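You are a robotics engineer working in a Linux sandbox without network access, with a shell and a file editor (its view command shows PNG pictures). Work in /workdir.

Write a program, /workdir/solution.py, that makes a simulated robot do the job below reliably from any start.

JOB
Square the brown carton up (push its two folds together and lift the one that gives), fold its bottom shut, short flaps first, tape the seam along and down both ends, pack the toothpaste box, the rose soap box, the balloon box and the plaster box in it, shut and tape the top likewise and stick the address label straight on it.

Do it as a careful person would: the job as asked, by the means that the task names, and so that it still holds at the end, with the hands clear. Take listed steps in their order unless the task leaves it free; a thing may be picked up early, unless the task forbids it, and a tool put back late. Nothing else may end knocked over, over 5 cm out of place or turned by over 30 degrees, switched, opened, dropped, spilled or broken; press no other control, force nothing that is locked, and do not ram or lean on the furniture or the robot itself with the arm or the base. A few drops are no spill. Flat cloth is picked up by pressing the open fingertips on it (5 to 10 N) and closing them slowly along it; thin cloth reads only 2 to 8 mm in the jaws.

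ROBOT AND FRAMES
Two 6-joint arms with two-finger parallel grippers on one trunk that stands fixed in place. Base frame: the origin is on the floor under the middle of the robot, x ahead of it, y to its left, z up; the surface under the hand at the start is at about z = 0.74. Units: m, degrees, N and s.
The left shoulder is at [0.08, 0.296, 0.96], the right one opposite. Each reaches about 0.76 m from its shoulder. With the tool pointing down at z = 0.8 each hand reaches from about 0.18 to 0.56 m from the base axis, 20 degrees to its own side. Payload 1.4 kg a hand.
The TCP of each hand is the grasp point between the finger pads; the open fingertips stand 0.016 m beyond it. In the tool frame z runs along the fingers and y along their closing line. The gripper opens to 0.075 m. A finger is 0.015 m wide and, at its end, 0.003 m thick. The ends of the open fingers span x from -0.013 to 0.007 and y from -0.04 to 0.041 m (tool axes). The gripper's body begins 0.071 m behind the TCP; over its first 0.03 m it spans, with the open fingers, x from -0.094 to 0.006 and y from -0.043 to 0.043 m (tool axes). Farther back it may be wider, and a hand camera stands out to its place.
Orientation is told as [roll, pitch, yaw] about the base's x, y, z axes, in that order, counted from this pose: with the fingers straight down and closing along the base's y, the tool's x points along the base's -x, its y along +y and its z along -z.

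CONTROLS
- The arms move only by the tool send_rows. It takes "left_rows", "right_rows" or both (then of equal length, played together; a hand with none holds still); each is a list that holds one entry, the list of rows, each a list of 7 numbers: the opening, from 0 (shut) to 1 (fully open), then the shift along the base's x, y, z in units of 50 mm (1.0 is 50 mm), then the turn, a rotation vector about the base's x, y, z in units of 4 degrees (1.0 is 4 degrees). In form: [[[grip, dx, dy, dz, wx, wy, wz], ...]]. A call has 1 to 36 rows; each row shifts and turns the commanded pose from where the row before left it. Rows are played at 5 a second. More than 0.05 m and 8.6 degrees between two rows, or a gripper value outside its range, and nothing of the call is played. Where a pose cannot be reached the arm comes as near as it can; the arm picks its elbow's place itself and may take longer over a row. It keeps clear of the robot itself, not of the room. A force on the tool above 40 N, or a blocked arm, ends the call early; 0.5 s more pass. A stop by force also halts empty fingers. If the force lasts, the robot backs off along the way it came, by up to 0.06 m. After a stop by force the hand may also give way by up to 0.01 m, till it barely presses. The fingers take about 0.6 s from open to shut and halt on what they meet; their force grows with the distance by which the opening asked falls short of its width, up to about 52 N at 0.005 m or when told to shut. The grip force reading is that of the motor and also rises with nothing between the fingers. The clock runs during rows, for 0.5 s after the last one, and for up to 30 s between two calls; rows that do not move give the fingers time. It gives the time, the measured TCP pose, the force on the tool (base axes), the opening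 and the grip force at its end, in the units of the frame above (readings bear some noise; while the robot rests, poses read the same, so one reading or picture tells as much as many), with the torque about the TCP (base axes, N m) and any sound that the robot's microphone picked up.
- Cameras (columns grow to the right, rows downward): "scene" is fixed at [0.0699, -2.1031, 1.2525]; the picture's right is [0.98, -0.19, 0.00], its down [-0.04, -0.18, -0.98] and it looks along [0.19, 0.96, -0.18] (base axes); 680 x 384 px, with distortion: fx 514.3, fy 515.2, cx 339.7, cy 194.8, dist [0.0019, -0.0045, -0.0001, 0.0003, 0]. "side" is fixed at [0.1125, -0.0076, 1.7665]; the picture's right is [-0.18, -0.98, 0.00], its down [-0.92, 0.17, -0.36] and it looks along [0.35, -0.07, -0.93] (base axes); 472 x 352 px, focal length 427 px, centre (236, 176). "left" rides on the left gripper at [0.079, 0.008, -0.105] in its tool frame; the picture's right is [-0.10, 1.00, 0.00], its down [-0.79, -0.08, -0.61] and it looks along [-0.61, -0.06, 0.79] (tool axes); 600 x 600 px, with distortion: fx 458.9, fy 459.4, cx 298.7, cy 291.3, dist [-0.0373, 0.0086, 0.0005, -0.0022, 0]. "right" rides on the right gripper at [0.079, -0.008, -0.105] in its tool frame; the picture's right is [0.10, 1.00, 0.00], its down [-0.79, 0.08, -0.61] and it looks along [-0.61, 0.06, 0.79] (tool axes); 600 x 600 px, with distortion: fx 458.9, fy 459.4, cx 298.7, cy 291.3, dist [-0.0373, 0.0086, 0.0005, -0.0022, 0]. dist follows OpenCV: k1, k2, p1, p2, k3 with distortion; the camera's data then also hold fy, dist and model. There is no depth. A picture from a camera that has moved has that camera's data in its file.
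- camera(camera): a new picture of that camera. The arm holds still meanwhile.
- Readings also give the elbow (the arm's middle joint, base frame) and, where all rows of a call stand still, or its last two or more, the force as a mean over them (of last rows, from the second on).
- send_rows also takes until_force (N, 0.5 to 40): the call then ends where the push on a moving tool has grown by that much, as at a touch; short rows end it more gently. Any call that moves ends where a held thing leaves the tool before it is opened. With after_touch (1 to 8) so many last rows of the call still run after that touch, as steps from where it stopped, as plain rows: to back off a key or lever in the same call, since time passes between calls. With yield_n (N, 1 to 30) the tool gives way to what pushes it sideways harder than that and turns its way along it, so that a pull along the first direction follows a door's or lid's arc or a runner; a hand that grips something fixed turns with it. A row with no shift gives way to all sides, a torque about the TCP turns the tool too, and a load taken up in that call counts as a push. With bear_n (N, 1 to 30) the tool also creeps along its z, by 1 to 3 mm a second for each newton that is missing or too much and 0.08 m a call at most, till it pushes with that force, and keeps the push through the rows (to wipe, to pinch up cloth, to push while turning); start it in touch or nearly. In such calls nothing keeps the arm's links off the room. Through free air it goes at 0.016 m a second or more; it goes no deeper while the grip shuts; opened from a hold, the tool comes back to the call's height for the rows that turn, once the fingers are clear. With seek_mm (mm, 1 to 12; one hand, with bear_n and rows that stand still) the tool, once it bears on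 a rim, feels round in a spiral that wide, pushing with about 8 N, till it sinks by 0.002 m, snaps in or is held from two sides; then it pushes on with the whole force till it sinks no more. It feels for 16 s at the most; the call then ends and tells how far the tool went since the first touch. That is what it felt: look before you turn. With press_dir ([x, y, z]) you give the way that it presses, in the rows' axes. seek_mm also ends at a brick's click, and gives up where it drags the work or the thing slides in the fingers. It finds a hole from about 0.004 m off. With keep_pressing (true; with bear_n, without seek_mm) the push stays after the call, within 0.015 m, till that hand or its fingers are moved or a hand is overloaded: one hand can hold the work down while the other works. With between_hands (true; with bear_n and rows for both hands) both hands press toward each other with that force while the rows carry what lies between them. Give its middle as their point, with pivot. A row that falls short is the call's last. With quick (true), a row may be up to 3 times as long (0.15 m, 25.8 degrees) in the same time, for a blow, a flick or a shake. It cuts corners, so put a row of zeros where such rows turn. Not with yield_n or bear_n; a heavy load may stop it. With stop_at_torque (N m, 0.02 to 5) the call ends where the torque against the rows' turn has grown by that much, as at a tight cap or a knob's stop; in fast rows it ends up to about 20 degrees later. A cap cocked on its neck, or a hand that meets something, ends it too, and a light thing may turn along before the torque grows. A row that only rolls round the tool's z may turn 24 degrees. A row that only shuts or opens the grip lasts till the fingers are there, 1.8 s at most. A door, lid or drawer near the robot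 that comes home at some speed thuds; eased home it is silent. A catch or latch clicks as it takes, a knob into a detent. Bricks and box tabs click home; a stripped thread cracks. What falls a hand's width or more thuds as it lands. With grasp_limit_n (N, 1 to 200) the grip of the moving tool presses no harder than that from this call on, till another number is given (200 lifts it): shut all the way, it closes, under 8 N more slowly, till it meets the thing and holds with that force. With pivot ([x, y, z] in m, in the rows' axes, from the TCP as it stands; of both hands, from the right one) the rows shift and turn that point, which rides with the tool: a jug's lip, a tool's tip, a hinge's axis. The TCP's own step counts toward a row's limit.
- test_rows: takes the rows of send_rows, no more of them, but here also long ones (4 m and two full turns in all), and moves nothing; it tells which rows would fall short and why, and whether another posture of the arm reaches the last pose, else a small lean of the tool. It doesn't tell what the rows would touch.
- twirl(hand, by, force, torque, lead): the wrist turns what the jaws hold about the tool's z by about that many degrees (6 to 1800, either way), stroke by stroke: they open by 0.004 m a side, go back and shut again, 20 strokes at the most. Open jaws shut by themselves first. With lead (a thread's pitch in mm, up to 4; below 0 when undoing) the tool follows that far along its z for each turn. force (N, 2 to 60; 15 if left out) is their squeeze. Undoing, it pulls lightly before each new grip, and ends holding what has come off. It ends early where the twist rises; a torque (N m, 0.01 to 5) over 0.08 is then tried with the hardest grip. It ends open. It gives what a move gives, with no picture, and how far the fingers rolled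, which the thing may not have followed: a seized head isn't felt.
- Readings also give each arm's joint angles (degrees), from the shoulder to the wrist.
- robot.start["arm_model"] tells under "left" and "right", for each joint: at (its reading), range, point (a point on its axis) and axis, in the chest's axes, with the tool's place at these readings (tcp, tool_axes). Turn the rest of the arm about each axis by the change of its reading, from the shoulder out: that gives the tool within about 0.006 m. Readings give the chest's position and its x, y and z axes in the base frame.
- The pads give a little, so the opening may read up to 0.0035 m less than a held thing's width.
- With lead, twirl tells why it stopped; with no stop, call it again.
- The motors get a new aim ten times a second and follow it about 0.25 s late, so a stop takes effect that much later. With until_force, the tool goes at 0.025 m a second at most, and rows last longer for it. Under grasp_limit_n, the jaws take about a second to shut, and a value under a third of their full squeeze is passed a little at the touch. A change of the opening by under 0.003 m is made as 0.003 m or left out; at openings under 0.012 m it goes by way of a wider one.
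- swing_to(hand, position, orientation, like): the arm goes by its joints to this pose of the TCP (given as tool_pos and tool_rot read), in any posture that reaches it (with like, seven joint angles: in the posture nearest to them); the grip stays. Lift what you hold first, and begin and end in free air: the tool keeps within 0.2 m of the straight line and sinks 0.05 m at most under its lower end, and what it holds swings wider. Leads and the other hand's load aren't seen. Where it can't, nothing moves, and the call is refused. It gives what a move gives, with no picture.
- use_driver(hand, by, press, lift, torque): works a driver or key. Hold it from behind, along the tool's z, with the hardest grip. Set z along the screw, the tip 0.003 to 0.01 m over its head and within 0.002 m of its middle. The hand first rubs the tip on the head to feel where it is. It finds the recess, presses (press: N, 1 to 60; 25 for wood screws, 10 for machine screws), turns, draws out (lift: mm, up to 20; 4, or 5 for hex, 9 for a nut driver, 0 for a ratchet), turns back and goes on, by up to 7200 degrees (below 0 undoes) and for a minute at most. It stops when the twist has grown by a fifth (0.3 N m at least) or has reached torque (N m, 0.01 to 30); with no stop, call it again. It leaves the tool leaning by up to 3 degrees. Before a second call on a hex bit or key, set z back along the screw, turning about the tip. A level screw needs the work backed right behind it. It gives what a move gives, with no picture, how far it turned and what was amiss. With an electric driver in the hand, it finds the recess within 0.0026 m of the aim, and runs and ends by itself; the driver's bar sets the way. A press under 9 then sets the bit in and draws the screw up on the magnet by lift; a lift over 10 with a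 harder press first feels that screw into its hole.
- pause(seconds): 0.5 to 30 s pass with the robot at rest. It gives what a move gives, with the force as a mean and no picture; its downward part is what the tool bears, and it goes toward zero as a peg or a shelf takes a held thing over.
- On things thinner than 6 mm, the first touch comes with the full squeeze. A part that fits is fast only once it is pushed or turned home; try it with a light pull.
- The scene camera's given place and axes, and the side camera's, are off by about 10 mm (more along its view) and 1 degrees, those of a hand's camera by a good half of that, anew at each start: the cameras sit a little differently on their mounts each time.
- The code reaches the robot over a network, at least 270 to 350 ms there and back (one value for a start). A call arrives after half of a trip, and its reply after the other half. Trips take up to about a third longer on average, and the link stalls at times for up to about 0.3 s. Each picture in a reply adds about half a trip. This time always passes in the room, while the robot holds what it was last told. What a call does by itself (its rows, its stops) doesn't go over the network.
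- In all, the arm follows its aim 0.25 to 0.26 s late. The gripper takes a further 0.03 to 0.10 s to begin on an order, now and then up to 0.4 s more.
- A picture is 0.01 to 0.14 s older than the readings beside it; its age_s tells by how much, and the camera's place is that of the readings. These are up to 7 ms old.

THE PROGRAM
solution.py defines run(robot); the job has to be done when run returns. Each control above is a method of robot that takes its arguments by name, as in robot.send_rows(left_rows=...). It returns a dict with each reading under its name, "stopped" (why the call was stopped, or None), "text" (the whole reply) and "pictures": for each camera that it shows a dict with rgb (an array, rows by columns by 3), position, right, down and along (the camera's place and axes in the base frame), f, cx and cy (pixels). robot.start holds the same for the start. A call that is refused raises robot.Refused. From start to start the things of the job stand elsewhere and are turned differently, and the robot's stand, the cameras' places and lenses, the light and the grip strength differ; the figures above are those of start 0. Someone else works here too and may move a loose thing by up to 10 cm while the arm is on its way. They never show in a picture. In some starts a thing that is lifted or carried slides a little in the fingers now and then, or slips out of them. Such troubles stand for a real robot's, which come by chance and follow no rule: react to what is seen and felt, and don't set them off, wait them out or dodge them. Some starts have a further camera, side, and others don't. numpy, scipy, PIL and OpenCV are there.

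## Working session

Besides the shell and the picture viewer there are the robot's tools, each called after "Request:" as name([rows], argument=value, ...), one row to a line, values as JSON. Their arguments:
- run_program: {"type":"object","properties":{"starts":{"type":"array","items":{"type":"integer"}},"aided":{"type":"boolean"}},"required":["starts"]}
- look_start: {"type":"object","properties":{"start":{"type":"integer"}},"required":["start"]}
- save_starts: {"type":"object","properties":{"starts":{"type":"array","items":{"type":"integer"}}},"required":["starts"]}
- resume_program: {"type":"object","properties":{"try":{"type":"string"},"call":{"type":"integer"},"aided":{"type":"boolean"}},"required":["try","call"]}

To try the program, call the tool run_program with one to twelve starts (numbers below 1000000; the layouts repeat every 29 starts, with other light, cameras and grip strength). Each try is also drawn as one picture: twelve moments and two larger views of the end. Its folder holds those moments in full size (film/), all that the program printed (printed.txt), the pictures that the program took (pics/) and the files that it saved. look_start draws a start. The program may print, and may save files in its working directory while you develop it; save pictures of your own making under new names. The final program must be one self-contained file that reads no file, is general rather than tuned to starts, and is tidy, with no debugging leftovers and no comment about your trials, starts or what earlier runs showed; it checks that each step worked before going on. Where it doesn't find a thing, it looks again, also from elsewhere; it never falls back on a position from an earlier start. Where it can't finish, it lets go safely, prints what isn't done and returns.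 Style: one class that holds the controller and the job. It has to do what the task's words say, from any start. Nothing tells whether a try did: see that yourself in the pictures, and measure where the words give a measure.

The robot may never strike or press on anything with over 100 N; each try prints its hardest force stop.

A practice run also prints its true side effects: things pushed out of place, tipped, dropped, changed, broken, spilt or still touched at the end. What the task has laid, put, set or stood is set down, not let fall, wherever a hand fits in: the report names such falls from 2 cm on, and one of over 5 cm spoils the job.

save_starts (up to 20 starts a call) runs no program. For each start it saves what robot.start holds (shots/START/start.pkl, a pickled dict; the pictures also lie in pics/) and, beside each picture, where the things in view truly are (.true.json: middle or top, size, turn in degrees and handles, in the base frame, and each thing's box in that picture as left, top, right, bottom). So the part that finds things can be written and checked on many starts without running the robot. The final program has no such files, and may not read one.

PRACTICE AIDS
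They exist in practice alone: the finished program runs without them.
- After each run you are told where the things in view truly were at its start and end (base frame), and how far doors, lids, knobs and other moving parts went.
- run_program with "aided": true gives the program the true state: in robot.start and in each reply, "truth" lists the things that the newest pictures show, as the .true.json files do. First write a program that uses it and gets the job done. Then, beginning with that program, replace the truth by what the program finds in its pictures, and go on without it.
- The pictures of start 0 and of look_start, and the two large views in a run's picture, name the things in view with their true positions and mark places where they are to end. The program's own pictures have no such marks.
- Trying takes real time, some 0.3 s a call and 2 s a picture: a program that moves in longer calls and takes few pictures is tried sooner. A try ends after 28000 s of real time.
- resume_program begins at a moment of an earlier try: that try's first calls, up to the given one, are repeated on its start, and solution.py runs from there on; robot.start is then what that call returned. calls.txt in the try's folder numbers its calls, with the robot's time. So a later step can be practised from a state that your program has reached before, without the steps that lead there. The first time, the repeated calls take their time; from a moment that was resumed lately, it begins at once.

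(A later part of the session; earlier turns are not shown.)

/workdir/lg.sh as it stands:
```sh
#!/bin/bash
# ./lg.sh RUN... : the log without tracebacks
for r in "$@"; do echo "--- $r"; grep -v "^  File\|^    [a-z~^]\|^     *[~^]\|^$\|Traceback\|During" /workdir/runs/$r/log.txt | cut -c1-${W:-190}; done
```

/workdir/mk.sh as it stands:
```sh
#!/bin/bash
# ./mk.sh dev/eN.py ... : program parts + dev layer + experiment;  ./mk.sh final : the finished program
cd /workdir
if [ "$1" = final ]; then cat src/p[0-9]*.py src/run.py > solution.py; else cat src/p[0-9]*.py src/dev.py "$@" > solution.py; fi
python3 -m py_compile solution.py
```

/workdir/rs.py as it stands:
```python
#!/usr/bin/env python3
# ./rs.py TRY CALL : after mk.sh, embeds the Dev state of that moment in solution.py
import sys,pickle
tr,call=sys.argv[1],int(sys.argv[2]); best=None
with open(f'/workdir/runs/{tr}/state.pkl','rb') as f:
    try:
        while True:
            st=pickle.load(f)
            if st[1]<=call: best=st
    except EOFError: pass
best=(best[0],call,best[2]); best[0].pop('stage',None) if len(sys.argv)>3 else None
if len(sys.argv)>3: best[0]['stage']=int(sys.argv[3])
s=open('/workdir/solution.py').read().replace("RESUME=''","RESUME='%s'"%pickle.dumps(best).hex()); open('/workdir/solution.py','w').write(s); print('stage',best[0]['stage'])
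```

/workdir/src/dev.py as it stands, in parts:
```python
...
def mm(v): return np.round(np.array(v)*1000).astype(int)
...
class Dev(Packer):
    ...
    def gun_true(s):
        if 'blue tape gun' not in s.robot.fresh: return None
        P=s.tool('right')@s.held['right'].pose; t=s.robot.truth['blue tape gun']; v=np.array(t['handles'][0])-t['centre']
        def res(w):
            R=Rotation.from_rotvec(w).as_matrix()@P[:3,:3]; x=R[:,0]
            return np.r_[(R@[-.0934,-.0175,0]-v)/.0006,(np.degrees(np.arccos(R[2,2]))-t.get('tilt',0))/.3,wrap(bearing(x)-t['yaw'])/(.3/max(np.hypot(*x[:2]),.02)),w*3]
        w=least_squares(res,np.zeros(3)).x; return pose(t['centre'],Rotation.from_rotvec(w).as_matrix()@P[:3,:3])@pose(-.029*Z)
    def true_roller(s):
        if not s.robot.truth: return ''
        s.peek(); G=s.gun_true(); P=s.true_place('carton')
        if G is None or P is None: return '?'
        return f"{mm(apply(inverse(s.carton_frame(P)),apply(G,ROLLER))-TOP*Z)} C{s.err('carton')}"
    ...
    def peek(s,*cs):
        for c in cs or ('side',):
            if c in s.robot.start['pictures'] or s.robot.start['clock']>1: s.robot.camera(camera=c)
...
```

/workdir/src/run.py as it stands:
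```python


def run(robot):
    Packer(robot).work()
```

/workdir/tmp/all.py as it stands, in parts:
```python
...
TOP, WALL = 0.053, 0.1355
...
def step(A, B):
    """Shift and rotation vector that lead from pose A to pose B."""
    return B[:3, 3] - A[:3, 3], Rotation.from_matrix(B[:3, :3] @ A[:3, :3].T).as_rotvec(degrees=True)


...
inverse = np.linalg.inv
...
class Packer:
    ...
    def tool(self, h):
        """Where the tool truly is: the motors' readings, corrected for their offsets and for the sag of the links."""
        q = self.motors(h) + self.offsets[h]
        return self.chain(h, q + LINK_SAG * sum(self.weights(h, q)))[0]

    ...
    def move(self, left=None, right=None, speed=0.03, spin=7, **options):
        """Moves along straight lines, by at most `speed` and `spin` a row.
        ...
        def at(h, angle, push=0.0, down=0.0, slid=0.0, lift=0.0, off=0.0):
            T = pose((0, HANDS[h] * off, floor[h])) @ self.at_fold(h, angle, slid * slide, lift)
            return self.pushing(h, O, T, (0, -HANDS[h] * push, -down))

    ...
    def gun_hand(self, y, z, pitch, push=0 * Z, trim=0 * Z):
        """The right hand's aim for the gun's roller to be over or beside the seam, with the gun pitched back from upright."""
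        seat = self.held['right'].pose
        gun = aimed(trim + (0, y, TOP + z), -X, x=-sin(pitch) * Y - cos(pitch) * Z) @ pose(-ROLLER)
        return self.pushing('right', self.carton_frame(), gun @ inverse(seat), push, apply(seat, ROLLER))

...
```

Request:
resume_program(try="073_start3", call=190, aided=true)

```text
start 3: the program ran to its end; ended at 512 s after 41 calls; force stops 0; side effects: sa gun is still touched; picture: runs/075_start3/film.png
truly, at the start (base frame, m): toothpaste box middle [0.31, 0.191, 0.756], turned 104.0 degrees; brown carton inside top [0.405, -0.005, 0.828], turned -90.0 degrees; rose soap box middle [0.419, 0.245, 0.755], turned 168.0 degrees; balloon box middle [0.351, 0.367, 0.758], turned 138.0 degrees; plaster box middle [0.335, -0.37, 0.753], turned -93.0 degrees; address label middle [0.535, 0.24, 0.815], turned -90.0 degrees; blue tape gun middle [0.484, -0.441, 0.769], turned 10.0 degrees; brown carton right bottom flap middle [0.36, -0.21, 0.745], turned to -0.0 degrees (shut 90.0, open 0.0); brown carton back bottom flap middle [0.356, -0.175, 0.752], turned to 0.0 degrees (shut 90.0, open 0.0); brown carton right wall middle [0.45, -0.21, 0.745], turned to 2.0 degrees (shut 90.0, open 0.0); brown carton back wall middle [0.45, -0.175, 0.752], turned to 178.0 degrees (shut 90.0, open 0.0); brown carton right top flap middle [0.54, -0.21, 0.745], turned to -0.0 degrees (shut 90.0, open 0.0); brown carton back top flap middle [0.544, -0.175, 0.752], turned to 0.0 degrees (shut 90.0, open 0.0)
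truly, at the end (base frame, m): brown carton middle [0.372, -0.144, 0.876], turned -73.0 degrees; toothpaste box middle [0.444, 0.4, 0.756], turned -60.0 degrees; brown carton inside top [0.455, -0.119, 0.921], turned -73.0 degrees; rose soap box middle [0.543, 0.399, 0.755], turned 121.0 degrees; balloon box middle [0.351, 0.367, 0.758], turned 138.0 degrees; plaster box middle [0.442, -0.573, 0.753], turned -150.0 degrees; address label middle [0.535, 0.24, 0.815], turned -90.0 degrees; blue tape gun middle [0.527, -0.349, 1.122], turned 67.0 degrees; brown carton right bottom flap middle [0.476, -0.192, 0.924], turned to 88.9 degrees (shut 90.0, open 0.0); brown carton right wall middle [0.49, -0.233, 0.876], turned to 92.1 degrees (shut 90.0, open 0.0); brown carton front bottom flap middle [0.405, -0.135, 0.954], turned to 51.9 degrees (shut 90.0, open 0.0); brown carton back bottom flap middle [0.506, -0.098, 0.956], turned to 48.5 degrees (shut 90.0, open 0.0); brown carton back wall middle [0.537, -0.088, 0.876], turned to 87.9 degrees (shut 90.0, open 0.0); brown carton left bottom flap middle [0.433, -0.04, 0.924], turned to 88.8 degrees (shut 90.0, open 0.0); brown carton right top flap middle [0.49, -0.233, 0.787], turned to -0.0 degrees (shut 90.0, open 0.0); label feeder middle [0.561, 0.24, 0.777], turned -90.0 degrees
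truly, parts that move: brown carton right bottom flap turns from 90 (shut) to 0 (open) degrees: -0 at the start, -0.1 to 129 on the way, 88.9 at the end; brown carton back bottom flap turns from 90 (shut) to 0 (open) degrees: 0 at the start, -1.5 to 88.2 on the way, 48.5 at the end; brown carton right wall turns from 90 (shut) to 0 (open) degrees: 2 at the start, 2 to 92.1 on the way, 92.1 at the end; brown carton back wall turns from 90 (shut) to 0 (open) degrees: 178 at the start, 87.9 to 178 on the way, 87.9 at the end; brown carton right top flap turns from 90 (shut) to 0 (open) degrees: -0 at the start, -0 to -0 on the way, -0 at the end; brown carton back top flap turns from 90 (shut) to 0 (open) degrees: 0 at the start, -3.8 to 0.8 on the way, -0.9 at the end; brown carton left bottom flap turns from 90 (shut) to 0 (open) degrees: 0.3 at the start, 0.3 to 128.7 on the way, 88.8 at the end; brown carton front bottom flap turns from 90 (shut) to 0 (open) degrees: 0 at the start, 0 to 90.3 on the way, 51.9 at the end
```

```bash
cd /workdir && ./lg.sh 075_start3
```

```text
--- 075_start3
start t462.7 r tip[ 555 -330 1165] F[ 0  0 -2] w22 gun true-read [-7 -3  9] [-0.5  1.6 -0.6] 57.8
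0 t465.2 r tip[ 548 -306 1075] F[-1  0 -3] w22 gun true-read [-7 -1  9] [ 2.1  1.7 -1. ] 58.2
0 t467.5 r tip[ 552 -330 1163] F[-2  0 -6] w22 gun true-read [-9 -2  9] [-0.1  1.5 -0.2] 57.7
1 t470.0 r tip[ 545 -307 1075] F[ 0  0 -3] w22 gun true-read [-8 -2  9] [-2.   1.6 -0.6] 58.0
1 t472.3 r tip[ 554 -329 1164] F[-1  1 -4] w22 gun true-read [-7 -4  9] [-3.5  1.3 -0.5] 57.2
2 t474.9 r tip[ 546 -306 1075] F[ 0  0 -3] w22 gun true-read [-8  0 10] [ 2.3  1.6 -0.4] 57.7
2 t477.2 r tip[ 553 -329 1165] F[ 0  1 -6] w22 gun true-read [-7 -3 10] [ 0.6  1.5 -0.8] 58.6
3 t479.8 r tip[ 546 -305 1075] F[ 0 -1 -3] w22 gun true-read [-6 -3  9] [-1.9  1.5 -0.6] 58.2
3 t482.1 r tip[ 554 -331 1167] F[ 0  1 -5] w22 gun true-read [-8 -2  9] [ 0.   1.9 -0.5] 58.3
4 t484.6 r tip[ 545 -306 1075] F[ 2  0 -3] w22 gun true-read [-7  0  9] [ 1.8  1.7 -0.8] 58.2
4 t486.9 r tip[ 554 -329 1166] F[-2  0 -6] w22 gun true-read [-7 -3  9] [-2.8  1.1 -0.3] 58.2
5 t489.4 r tip[ 546 -305 1075] F[ 1 -1 -3] w22 gun true-read [-7  0 10] [ 2.8  1.7 -1.1] 58.1
5 t491.7 r tip[ 555 -329 1165] F[-1  1 -5] w22 gun true-read [-8 -4  9] [-3.7  1.3 -0.1] 58.0
6 t494.2 r tip[ 546 -305 1076] F[ 0  0 -2] w22 gun true-read [-8 -2  9] [-1.3  1.7 -0.6] 57.6
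6 t496.5 r tip[ 555 -329 1168] F[-1  0 -5] w22 gun true-read [-8 -2 10] [ 0.4  1.4 -0.4] 57.6
7 t499.1 r tip[ 546 -304 1075] F[ 0  0 -3] w22 gun true-read [-8  0  9] [ 2.2  1.8 -0.9] 57.7
7 t501.4 r tip[ 554 -328 1169] F[-3  1 -5] w22 gun true-read [-7 -3  9] [-2.8  1.2 -0.2] 58.0
8 t504.0 r tip[ 545 -302 1075] F[ 0  0 -2] w22 gun true-read [-8  1 10] [ 2.3  1.9 -0.9] 57.3
8 t506.3 r tip[ 553 -329 1167] F[-3  0 -6] w22 gun true-read [-9 -2  9] [ 0.7  1.5 -0.3] 57.9
9 t508.8 r tip[ 545 -305 1078] F[ 0  0 -3] w22 gun true-read [-7 -1  9] [-0.9  1.7 -0.7] 58.0
9 t511.1 r tip[ 553 -328 1169] F[-1  0 -6] w22 gun true-read [-7 -2  9] [ 0.3  1.9 -0.6] 58.2
```

```bash
cd /workdir && cat > dev/f6.py <<'EOF'
def run(robot):
    c=Dev(robot); out=sys.stdout; sys.stdout=open('log.txt','w',buffering=1); trim=np.array([-.002,.006,0])
    def show(k):
        c.peek('scene'); t=c.true_roller(); G=c.gun_true(); P=c.tool('right')@c.held['right'].pose
        d=step(np.eye(4),inverse(P)@G) if G is not None else (0*Z,0*Z)
        print(k,'t%.1f'%c.reading['clock'],c.at('right'),'true',t,'gun true-read',mm(d[0]),d[1],c.reading['right_finger_force'],*re.findall('heard: (.*)',c.reading['text']))
    try:
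        show('start')
        c.move(right=[c.gun_hand(-.17,.02,-3),c.gun_hand(-.16,-.05,-3)],speed=.02,spin=5); show('air')
        c.move(right=[c.gun_hand(-WALL,-.05,-3),c.gun_hand(-WALL,-.05,-3,7*Y)],speed=.007,spin=5); show('press')
        for z in (-.035,-.02,-.01,-.003,.005):
            c.move(right=c.gun_hand(-WALL,z,-3,7*Y,trim),speed=.007); show(z)
    except Exception: traceback.print_exc(file=sys.stdout); print(c.reading['text'])
EOF
./mk.sh dev/f6.py; ./rs.py 073_start3 196 5
```

```text
stage 5
```

Request:
resume_program(try="073_start3", call=196, aided=true)

```text
start 3: the program ran to its end; ended at 494 s after 23 calls; force stops 0; side effects: sa carton back bottom is still touched; sa carton front bottom is still touched; sa gun is still touched; picture: runs/076_start3/film.png
truly, at the start (base frame, m): toothpaste box middle [0.31, 0.191, 0.756], turned 104.0 degrees; brown carton inside top [0.405, -0.005, 0.828], turned -90.0 degrees; rose soap box middle [0.419, 0.245, 0.755], turned 168.0 degrees; balloon box middle [0.351, 0.367, 0.758], turned 138.0 degrees; plaster box middle [0.335, -0.37, 0.753], turned -93.0 degrees; address label middle [0.535, 0.24, 0.815], turned -90.0 degrees; blue tape gun middle [0.484, -0.441, 0.769], turned 10.0 degrees; brown carton right bottom flap middle [0.36, -0.21, 0.745], turned to -0.0 degrees (shut 90.0, open 0.0); brown carton back bottom flap middle [0.356, -0.175, 0.752], turned to 0.0 degrees (shut 90.0, open 0.0); brown carton right wall middle [0.45, -0.21, 0.745], turned to 2.0 degrees (shut 90.0, open 0.0); brown carton back wall middle [0.45, -0.175, 0.752], turned to 178.0 degrees (shut 90.0, open 0.0); brown carton right top flap middle [0.54, -0.21, 0.745], turned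 to -0.0 degrees (shut 90.0, open 0.0); brown carton back top flap middle [0.544, -0.175, 0.752], turned to 0.0 degrees (shut 90.0, open 0.0)
truly, at the end (base frame, m): brown carton middle [0.374, -0.144, 0.876], turned -73.0 degrees; toothpaste box middle [0.444, 0.4, 0.756], turned -60.0 degrees; rose soap box middle [0.543, 0.399, 0.755], turned 121.0 degrees; balloon box middle [0.351, 0.367, 0.758], turned 138.0 degrees; plaster box middle [0.442, -0.573, 0.753], turned -150.0 degrees; address label middle [0.535, 0.24, 0.815], turned -90.0 degrees; brown carton front bottom flap middle [0.415, -0.131, 0.927], turned to 90.3 degrees (shut 90.0, open 0.0); brown carton back bottom flap middle [0.497, -0.1, 0.927], turned to 90.3 degrees (shut 90.0, open 0.0); brown carton right bottom flap middle [0.477, -0.192, 0.923], turned to 90.0 degrees (shut 90.0, open 0.0); blue tape gun middle [0.494, -0.263, 1.072], turned 115.0 degrees; brown carton left bottom flap middle [0.435, -0.04, 0.923], turned to 90.0 degrees (shut 90.0, open 0.0); brown carton back wall middle [0.538, -0.088, 0.876], turned to 87.9 degrees (shut 90.0, open 0.0); brown carton right wall middle [0.491, -0.233, 0.876], turned to 92.1 degrees (shut 90.0, open 0.0); brown carton front top flap middle [0.374, -0.144, 0.783], turned to -0.1 degrees (shut 90.0, open 0.0); brown carton back top flap middle [0.538, -0.088, 0.783], turned to 0.2 degrees (shut 90.0, open 0.0); brown carton right top flap middle [0.491, -0.233, 0.787], turned to -0.0 degrees (shut 90.0, open 0.0)
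truly, parts that move: brown carton right bottom flap turns from 90 (shut) to 0 (open) degrees: -0 at the start, -0 to 90 on the way, 90 at the end; brown carton back bottom flap turns from 90 (shut) to 0 (open) degrees: 0 at the start, 0 to 90.3 on the way, 90.3 at the end; brown carton right wall turns from 90 (shut) to 0 (open) degrees: 2 at the start, 2 to 92.1 on the way, 92.1 at the end; brown carton back wall turns from 90 (shut) to 0 (open) degrees: 178 at the start, 87.9 to 178 on the way, 87.9 at the end; brown carton right top flap turns from 90 (shut) to 0 (open) degrees: -0 at the start, -0 to -0 on the way, -0 at the end; brown carton back top flap turns from 90 (shut) to 0 (open) degrees: 0 at the start, -0.9 to 0.2 on the way, 0.2 at the end; brown carton front bottom flap turns from 90 (shut) to 0 (open) degrees: 51.9 at the start, 51.9 to 90.3 on the way, 90.3 at the end; brown carton left bottom flap turns from 90 (shut) to 0 (open) degrees: 88.8 at the start, 88.8 to 90 on the way, 90 at the end
```

```bash
cd /workdir && ./lg.sh 076_start3
```

```text
--- 076_start3
start t474.7 r tip[ 555 -330 1165] F[ 0  0 -3] w22 true ? gun true-read [-7 -3  9] [-0.5  1.6 -0.6] 57.8
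air t477.8 r tip[ 545 -300 1075] F[ 2  0 -3] w22 true ? gun true-read [-6  0  9] [ 0.1  1.5 -0.8] 58.5
press t481.4 r tip[ 537 -274 1075] F[ 2 -7 -3] w22 true ? gun true-read [-8  4 10] [2.1 1.8 0.5] 57.7 rip
-0.035 t483.9 r tip[ 533 -269 1089] F[ 4 -8 -3] w22 true ? gun true-read [-8  5 10] [0.2 1.6 1.3] 58.0
-0.02 t486.2 r tip[ 534 -270 1102] F[ 2 -5 -5] w22 true ? gun true-read [-8  4  9] [-0.3  1.7  1.3] 57.2 rip
-0.01 t488.4 r tip[ 534 -269 1119] F[ 2 -5 -2] w22 true ? gun true-read [-10   1  10] [-3.6  1.4  1.7] 57.7 rip
-0.003 t490.5 r tip[ 524 -247 1116] F[ 1 -1 -4] w22 true ? gun true-read [-7 -3 10] [ 1.4  1.3 -0.4] 57.6
0.005 t492.7 r tip[ 523 -245 1119] F[ 0  0 -5] w22 true ? gun true-read [-7 -3  9] [-2.3  1.5  0.2] 57.9
```

```bash
cd /workdir; ls; ls runs | tail -8; wc -l src/*.py; cat mk.sh rs.py lg.sh
```

```text
__pycache__
dev
lg.sh
mk.sh
mont.py
old
pics
replies.pkl
rs.py
runs
shots
solution.py
src
start0
tmp
v
069_start3
070_start3
071_start3
072_start3
073_start3
074_start3
075_start3
076_start3
  107 src/dev.py
  206 src/p0.py
  149 src/p1.py
  283 src/p2.py
  264 src/p3.py
  170 src/p4.py
  180 src/p5.py
  149 src/p6.py
   83 src/p7.py
  100 src/p8.py
    4 src/run.py
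 1695 total
#!/bin/bash
# ./mk.sh dev/eN.py ... : program parts + dev layer + experiment;  ./mk.sh final : the finished program
cd /workdir
if [ "$1" = final ]; then cat src/p[0-9]*.py src/run.py > solution.py; else cat src/p[0-9]*.py src/dev.py "$@" > solution.py; fi
python3 -m py_compile solution.py
#!/usr/bin/env python3
# ./rs.py TRY CALL : after mk.sh, embeds the Dev state of that moment in solution.py
import sys,pickle
tr,call=sys.argv[1],int(sys.argv[2]); best=None
with open(f'/workdir/runs/{tr}/state.pkl','rb') as f:
    try:
        while True:
            st=pickle.load(f)
            if st[1]<=call: best=st
    except EOFError: pass
best=(best[0],call,best[2]); best[0].pop('stage',None) if len(sys.argv)>3 else None
if len(sys.argv)>3: best[0]['stage']=int(sys.argv[3])
s=open('/workdir/solution.py').read().replace("RESUME=''","RESUME='%s'"%pickle.dumps(best).hex()); open('/workdir/solution.py','w').write(s); print('stage',best[0]['stage'])
#!/bin/bash
# ./lg.sh RUN... : the log without tracebacks
for r in "$@"; do echo "--- $r"; grep -v "^  File\|^    [a-z~^]\|^     *[~^]\|^$\|Traceback\|During" /workdir/runs/$r/log.txt | cut -c1-${W:-190}; done
```

```bash
cd /workdir; cat src/p0*.py src/p1*.py
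```

```text
"""Erects, packs, tapes and labels a carton with two arms.

Poses are 4 x 4 matrices in the base frame; lengths are in metres and angles in degrees. Things are modelled as sets of
blocks, which serve both to find them in the hands' pictures and to keep the arms clear of them.
"""
import itertools
from types import SimpleNamespace

import cv2
import numpy as np
from scipy.optimize import least_squares
from scipy.spatial.transform import Rotation

X, Y, Z = np.eye(3)
TABLE = 0.74

HANDS = {'left': 1, 'right': -1}
SHOULDERS = {h: np.array([0.06, 0.3 * side, 0.96]) for h, side in HANDS.items()}
DOWN = np.diag([-1.0, 1, -1, 1])
TIP = 0.016
JAW = 0.075
JOINT_RANGE = np.array([[-148, 173], [-88, 118], [2, 175], [-88, 88], [2, 178], [-118, 118]], float)
MOTOR_STIFFNESS = np.array([300, 400, 400, 14, 12, 11.0])
LINK_SAG = np.array([0.05, 0.05, 0.13, 0.4, 0.4, 0.4])
# What is to be expected of an arm's errors: six joint offsets, shift and turn of its camera, shift and tilt of its mount.
ARM_ERRORS = [0.6, 0.6, 0.6, 2.5, 2.5, 2.5, 0.004, 0.004, 0.009, 0.45, 0.45, 0.45, 0.006, 0.003, 0.003, 0.3, 0.6]
FINGER_BALLS = np.array([[0, 0.002, 0.011, 0.005], [-0.008, 0.004, -0.006, 0.011], [-0.02, 0.009, -0.029, 0.019],
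                         [-0.055, 0.012, -0.048, 0.017], [-0.08, 0.012, -0.058, 0.014]])
PALM_BALLS = np.array([[x, y, -0.074, 0.019] for x in (-0.077, -0.044, -0.011) for y in (-0.03, 0, 0.03)]
                      + [[-0.044, 0, z, 0.034] for z in (-0.11, -0.145, -0.18)])
CAMERA_BALLS = np.array([[x, 0, -0.125, 0.012] for x in (0.005, 0.022, 0.039, 0.056)] + [[0.087, 0, -0.118, 0.022]])
# Joint angles from which either hand overlooks its half of the table, varied enough to reveal the arm's errors.
SURVEY = [[20, 0, 140, -25, 60, -95], [45, -5, 140, 20, 130, -75], [40, -10, 105, 65, 80, 10], [15, 50, 50, 65, 45, -45],
          [30, 30, 80, 75, 135, -100], [-30, 0, 120, 75, 55, -70], [-30, 0, 120, 45, 55, 65]]
REST = np.array([-25, -25, 115, 45, 90, 0.0])

# Colour and size of each box, in the order of packing.
BOXES = {'toothpaste box': ('teal', (0.135, 0.038, 0.032)), 'rose soap box': ('pink', (0.082, 0.054, 0.03)),
         'balloon box': ('yellow', (0.072, 0.048, 0.036)), 'plaster box': ('blue', (0.078, 0.05, 0.026))}
# Where each box goes, from the middle of the carton's floor; the last one lies on the others.
SEATS = dict(zip(BOXES, ((0.034, -0.005, 0), (-0.024, 0.046, 0), (-0.022, -0.05, 0), (0, 0, 0.034))))
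# From the middle of the carton's walls to its shut top, and to the gun's roller when that bears on a short wall.
TOP, WALL = 0.053, 0.1355
LABEL = (0.114, 0.076, 0.0004)
FEEDER_TOP = 0.075
HANDLE, ROLL, ROLLER = np.array([[-0.0876, -0.018, 0.029], [0.037, 0.0093, 0.029], [0.1415, -0.0505, 0.029]])

# Hue, its spread, and the least and greatest strength of each colour, in logarithmic chroma.
COLOURS = {'teal': (185, 19, 0.35, 9), 'pink': (18, 32, 0.2, 9), 'yellow': (-81, 11, 0.45, 9), 'blue': (139, 27, 0.3, 9),
           'brown': (-57, 17, 0.24, 1.5), 'orange': (-70, 16, 0.7, 9), 'green': (214, 40, 0.06, 0.33),
           'white': (0, 180, 0, 0.075)}


# -------------------------------------------------------------------- geometry

def cos(a):
    return np.cos(np.radians(a))


def sin(a):
    return np.sin(np.radians(a))


def length(v):
    return np.linalg.norm(v, axis=-1)


def unit(v):
    return np.asarray(v, float) / np.linalg.norm(v)


def cross(a, b):
    return a[..., [1, 2, 0]] * b[..., [2, 0, 1]] - a[..., [2, 0, 1]] * b[..., [1, 2, 0]]


def level(a):
    """The level unit vector with bearing a."""
    return np.array([cos(a), sin(a), 0.0])


def bearing(v):
    return np.degrees(np.arctan2(v[1], v[0]))


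def wrap(a, period=360):
    return (a + period / 2) % period - period / 2


def pose(p=(0, 0, 0), R=np.eye(3)):
    T = np.eye(4)
    T[:3, :3], T[:3, 3] = R, p
    return T


def spun(vector):
    return cv2.Rodrigues(np.radians(vector))[0]


def turn(axis, a, about=(0, 0, 0)):
    """The rotation by a about an axis through a point."""
    R = spun(unit(axis) * a)
    return pose(about - R @ np.asarray(about, float), R)


def on_table(x, y, yaw):
    return pose((x, y, TABLE)) @ turn(Z, yaw)


def raised(T, height):
    return pose(height * Z) @ T


def aimed(p, z, x=None, y=None):
    """The pose at p with this z axis and its x or y axis as near as may be to the one given."""
    z = unit(z)
    x = unit(cross(y, z) if x is None else x - z * (x @ z))
    return pose(p, np.column_stack([x, cross(z, x), z]))


def tip_at(p, z, x=None, y=None):
    """The tool pose with the fingertips at p."""
    return aimed(p, z, x, y) @ pose(-TIP * Z)


def apply(T, points):
    return np.asarray(points, float) @ T[:3, :3].T + T[:3, 3]


def step(A, B):
    """Shift and rotation vector that lead from pose A to pose B."""
    return B[:3, 3] - A[:3, 3], Rotation.from_matrix(B[:3, :3] @ A[:3, :3].T).as_rotvec(degrees=True)


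def close_to(A, B, distance, angle):
    shift, spin = step(A, B)
    return length(shift) < distance and length(spin) < angle


def blend(A, B, k):
    shift, spin = step(A, B)
    return pose(A[:3, 3] + k * shift, spun(k * spin) @ A[:3, :3])


inverse = np.linalg.inv


def changed(record, **fields):
    return SimpleNamespace(**{**vars(record), **fields})


def block(T, size, at=(0, 0, 0)):
    """A cuboid, as the map from the unit cube."""
    return T @ pose(at, np.diag(size))


def disc(T, radius, height, at):
    return [block(T @ pose(at) @ turn(Z, a), (1.954 * radius, 0.523 * radius, height)) for a in range(0, 180, 30)]


def swollen(blocks, by):
    scale = 1 + 2 * by / np.linalg.norm(blocks[:, :3, :3], axis=1)
    return blocks * np.column_stack([scale, np.ones(len(blocks))])[:, None]


def spots(blocks, pitch, fill=1.0):
    """Points that fill the blocks, or that share of them, about `pitch` apart."""
    rows = lambda size: np.linspace(-fill / 2, fill / 2, int(size / pitch) + 2) if size > 0.006 else [0]
    return np.vstack([apply(B, grid(*map(rows, length(B[:3, :3].T)))) for B in blocks])


def grid(*axes):
    return np.array(list(itertools.product(*axes)))


def balls_at(points, radius):
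    return np.column_stack([points, np.broadcast_to(radius, len(points))])


def moved(T, balls):
    return balls_at(apply(T, balls[:, :3]), balls[:, 3])


def gap(balls, others):
    """The least distance between two sets of balls."""
    return (length(balls[:, None, :3] - others[:, :3]) - balls[:, 3:] - others[:, 3]).min()


def clearance(balls, blocks):
    """The least distance from balls to blocks."""
    size = np.linalg.norm(blocks[:, :3, :3], axis=1)[:, None]
    out = np.abs((balls[:, :3] - blocks[:, None, :3, 3]) @ blocks[:, :3, :3]) / size - size / 2
    return (length(np.maximum(out, 0)) + np.minimum(out.max(2), 0) - balls[:, 3]).min()


def carton_blocks(K, shear, upper, lower):
    """The carton's panels: z along the tube, y along its long walls, and flaps in the order far, left, near, right."""
    across, blocks = 0.085 * level(-shear), []
    for k, (middle, facing) in enumerate(((across, 0), (0.12 * Y, 90 - shear), (-across, 180), (-0.12 * Y, 270 - shear))):
        wall, (width, height) = K @ pose(middle) @ turn(Z, facing) @ pose(0.00175 * X), ((0.24, 0.101), (0.17, 0.094))[k % 2]
        blocks.append(block(wall, (0.0035, width, height)))
        for end, angles in ((0, upper), (180, lower)):
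            hinge = wall @ turn(X, end) @ pose(height / 2 * Z) @ turn(Y, -angles[k])
            blocks.append(block(hinge, (0.0035, width - 0.006, 0.0855), 0.04275 * Z))
    return np.array(blocks)


# -------------------------------------------------------------------- pictures

CUBE_EDGES = [np.roll([[a, b, -0.5], [a, b, 0.5]], k, 1) for k in range(3) for a in (-0.5, 0.5) for b in (-0.5, 0.5)]
RAYS = grid(*2 * [np.linspace(-0.63, 0.63, 70)], [1])


def chroma(rgb):
    logs = np.log(rgb + 4)
    return logs[..., ::2] - logs[..., 1:2]


def develop(picture):
    """A picture with a mask for each colour; the green table sets its white balance."""
    rgb = cv2.GaussianBlur(np.asarray(picture['rgb'], np.float32), (0, 0), 0.7)
    c, light = chroma(cv2.GaussianBlur(rgb, (0, 0), 0.8)), rgb.max(-1)
    table = c[(np.abs(c.sum(-1) + 0.26) < 0.13) & (np.abs(c[..., 0] - c[..., 1]) < 0.16) & (light > 90)]
    c -= (np.median(table[::7], 0) if len(table) > 8000 else (-0.1, -0.12)) + np.array([0.12, 0.08])
    hue, strength = np.degrees(np.arctan2(c[..., 1], c[..., 0])), length(c)
    masks = {name: (np.abs(wrap(hue - mid)) < spread) & (low < strength) & (strength < high)
             & (light > (150 if name == 'white' else 55)) for name, (mid, spread, low, high) in COLOURS.items()}
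    shade = (np.abs(hue + 72) < 8) & (strength > 0.5) & (55 < light) & (light < 110)
    masks.update(brown=masks['brown'] | shade, yellow=masks['yellow'] & ~shade)
    masks['dark'] = (light < 55) | (light < 95) & (strength < 0.45) & ~(masks['green'] & (light > 70))
    axes = Rotation.from_matrix(np.column_stack([picture[k] for k in ('right', 'down', 'along')])).as_matrix()
    return SimpleNamespace(rgb=rgb, masks=masks, camera=pose(picture['position'], axes),
                           f=np.array([picture['f'], picture.get('fy', picture['f'])]),
                           centre=np.array([picture['cx'], picture['cy']]), dist=picture.get('dist', np.zeros(5)))


def project(view, points):
    """Pixels of points given in the camera's frame; outside the picture for points that it cannot show."""
    xy = points[..., :2] / np.maximum(points[..., 2:], 1e-3)
    x, y = xy[..., :1], xy[..., 1:]
    r2, (k1, k2, p1, p2, k3) = x * x + y * y, view.dist
    bent = xy * (1 + r2 * (k1 + r2 * (k2 + r2 * k3)) + 2 * (p1 * y + p2 * x)) + r2 * (p2, p1)
    return np.where(r2 < 1.2, bent * view.f + view.centre, -99).astype(np.float32)


def sample(image, pixels, outside=0):
    """The image at a table of pixels."""
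    return cv2.remap(image.astype(np.float32, copy=False), pixels, None, cv2.INTER_LINEAR, borderValue=(outside,) * 3)


def unclear(view, colour):
    """Where a picture does not tell whether a thing of this colour ends: on the dark robot and on the thing's other parts."""
    masks, others = view.masks, {'brown': 'dark', 'orange': 'blue', 'white': 'robot'}
    return masks['robot' if colour in ('white', 'black') else 'dark'] | masks[others.get(colour, 'white')]


def evidence(view, colour, points):
    """For a table of points in the base frame: 1 where the picture shows the colour, -1 where it shows the bare table."""
    return sample(1.0 * view.masks[colour] - view.masks['green'], project(view, apply(inverse(view.camera), points)))


def covered(view, blocks):
    """The part of a picture that these blocks take up, generously."""
    cover = np.zeros(view.rgb.shape[:2], np.uint8)
    for B in inverse(view.camera) @ blocks:
        pixels = project(view, spots([B], 0.02))
        pixels = pixels[(pixels != -99).all(1)].astype(np.int32)
        if len(pixels):
            cv2.fillConvexPoly(cover, cv2.convexHull(pixels), 1)
    return cv2.dilate(cover, np.ones((9, 9))) > 0


def without(view, blocks):
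    """A view in which these blocks count as dark, so that their colours are not taken for another thing's."""
    cover = covered(view, blocks)
    masks = {name: mask | cover if name == 'dark' else mask & ~cover for name, mask in view.masks.items()}
    return changed(view, masks=masks)


def hidden(rays, blocks, reach=np.inf):
    """Which rays from the origin meet a block within `reach` times their length."""
    into = inverse(blocks)
    along = np.einsum('kij,nj->nki', into[:, :3, :3], rays) + 1e-12
    ends = (np.array([-0.5, 0.5])[:, None, None, None] - into[:, :3, 3]) / along
    return (np.maximum(ends.min(0).max(-1), 0) < np.minimum(ends.max(0).min(-1), reach)).any(1)


def placed(blocks, index, places):
    return np.einsum('nij,nj->ni', blocks[index, :3, :3], places) + blocks[index, :3, 3]


def edges(view, blocks, colour, radius):
    """Matches the outline of blocks (in the camera's frame) with the border of a colour, within `radius` pixels.

    Returns for each match the block, the place on it, and the normal of the plane of sight that it should lie in.
    """
    outline = []
    for i, (B, eye) in enumerate(zip(blocks, inverse(blocks)[:, :3, 3])):
        for ends in CUBE_EDGES:
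            if (ends.sum(0) * eye > 0.5).sum() == 1:
                a, b = apply(B, ends)
                normal, n = unit(cross(a, b)), int(length(b - a) / 0.006 + 0.4)
                normal *= -np.sign(normal @ B[:3, 3])
                outline += [(i, *(ends[0] + (k + 0.5) / n * (ends[1] - ends[0])), *normal) for k in range(n)]
    outline = np.reshape(outline, (-1, 7))
    rays = placed(blocks, outline[:, 0].astype(int), outline[:, 1:4])
    rays /= length(rays)[:, None]
    keep = (project(view, rays) > 0).all(1) & ~hidden(rays + 2 * outline[:, 4:] / view.f[0], blocks)
    index, places, out, rays = outline[keep, 0].astype(int), outline[keep, 1:4], outline[keep, 4:], rays[keep]
    if not keep.any():
        return index, places, out
    steps = np.arange(-radius - 4, radius + 5)
    pixels = project(view, rays[:, None] + steps[:, None] * out[:, None] / view.f[0])
    own, other = sample(view.masks[colour], pixels), 1 - sample(view.masks[colour] | unclear(view, colour), pixels, 1)
    border = np.min([own[:, :-8], own[:, 1:-7], other[:, 7:-1], other[:, 8:]], 0) > 0.7
    first, rows = np.argmin(np.where(border, np.abs(steps[4:-4]), 1e3), 1), np.arange(len(index))[:, None]
    middle = np.clip(first + own[rows, first[:, None] + np.arange(9)].sum(1).astype(int), 3, len(steps) - 4)
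    across = sample(view.rgb, pixels)[rows, middle[:, None] + np.arange(-3, 4)]
    across -= across[:, -1:]
    share = np.einsum('nkc,nc->nk', across, across[:, 0]) / (length(across[:, :1]) ** 2 + 1e-6)
    offset, keep = steps[middle] - 3.5 + np.clip(share, 0, 1).sum(1), border.any(1)
    return index[keep], places[keep], (out - offset[:, None] / view.f[0] * rays)[keep]


def fit(views, model, spread, radii, start=()):
    """Fits model(x), which gives the cameras' poses and a list of (colour, blocks), to the colour borders in the views.

    x is expected within `spread` of zero; `start` is a guess at its first entries. Returns x, its uncertainty and the
    number of matches that agree with it.
    """
    spread = np.asarray(spread, float)
    x, nudges = np.r_[start, np.zeros(len(spread) - len(start))] / spread, 1e-3 * np.eye(len(spread))

    def misses(x):
        cameras, parts = model(x * spread)
        cameras, rows = inverse(cameras), [np.zeros(0)]
        for i, j, (index, places, normals) in matches:
            points = apply(cameras[i], placed(parts[j][1], index, places))
            rows.append(views[i].f[0] * (points * normals).sum(1) / length(points))
        return np.concatenate(rows)

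    for radius in radii:
        cameras, parts = model(x * spread)
        matches = [(i, j, edges(view, inverse(cameras[i]) @ blocks, colour, radius))
                   for i, view in enumerate(views) for j, (colour, blocks) in enumerate(parts)]
        matches = [match for match in matches if len(match[2][0])]
        miss, change, scale = misses(x), np.zeros(len(x)), radius / 4
        slopes = np.column_stack([(misses(x + nudge) - miss) / 1e-3 for nudge in nudges])
        for _ in range(8):
            weights = 1 / (scale ** 2 + (miss + slopes @ change) ** 2) / 9
            doubt = inverse(slopes.T * weights @ slopes + np.eye(len(x)))
            change = -doubt @ (slopes.T * weights @ miss + x)
        x += change
    return x * spread, np.sqrt(np.diag(doubt)) * spread, (np.abs(miss + slopes @ change) < 1.5).sum()
```

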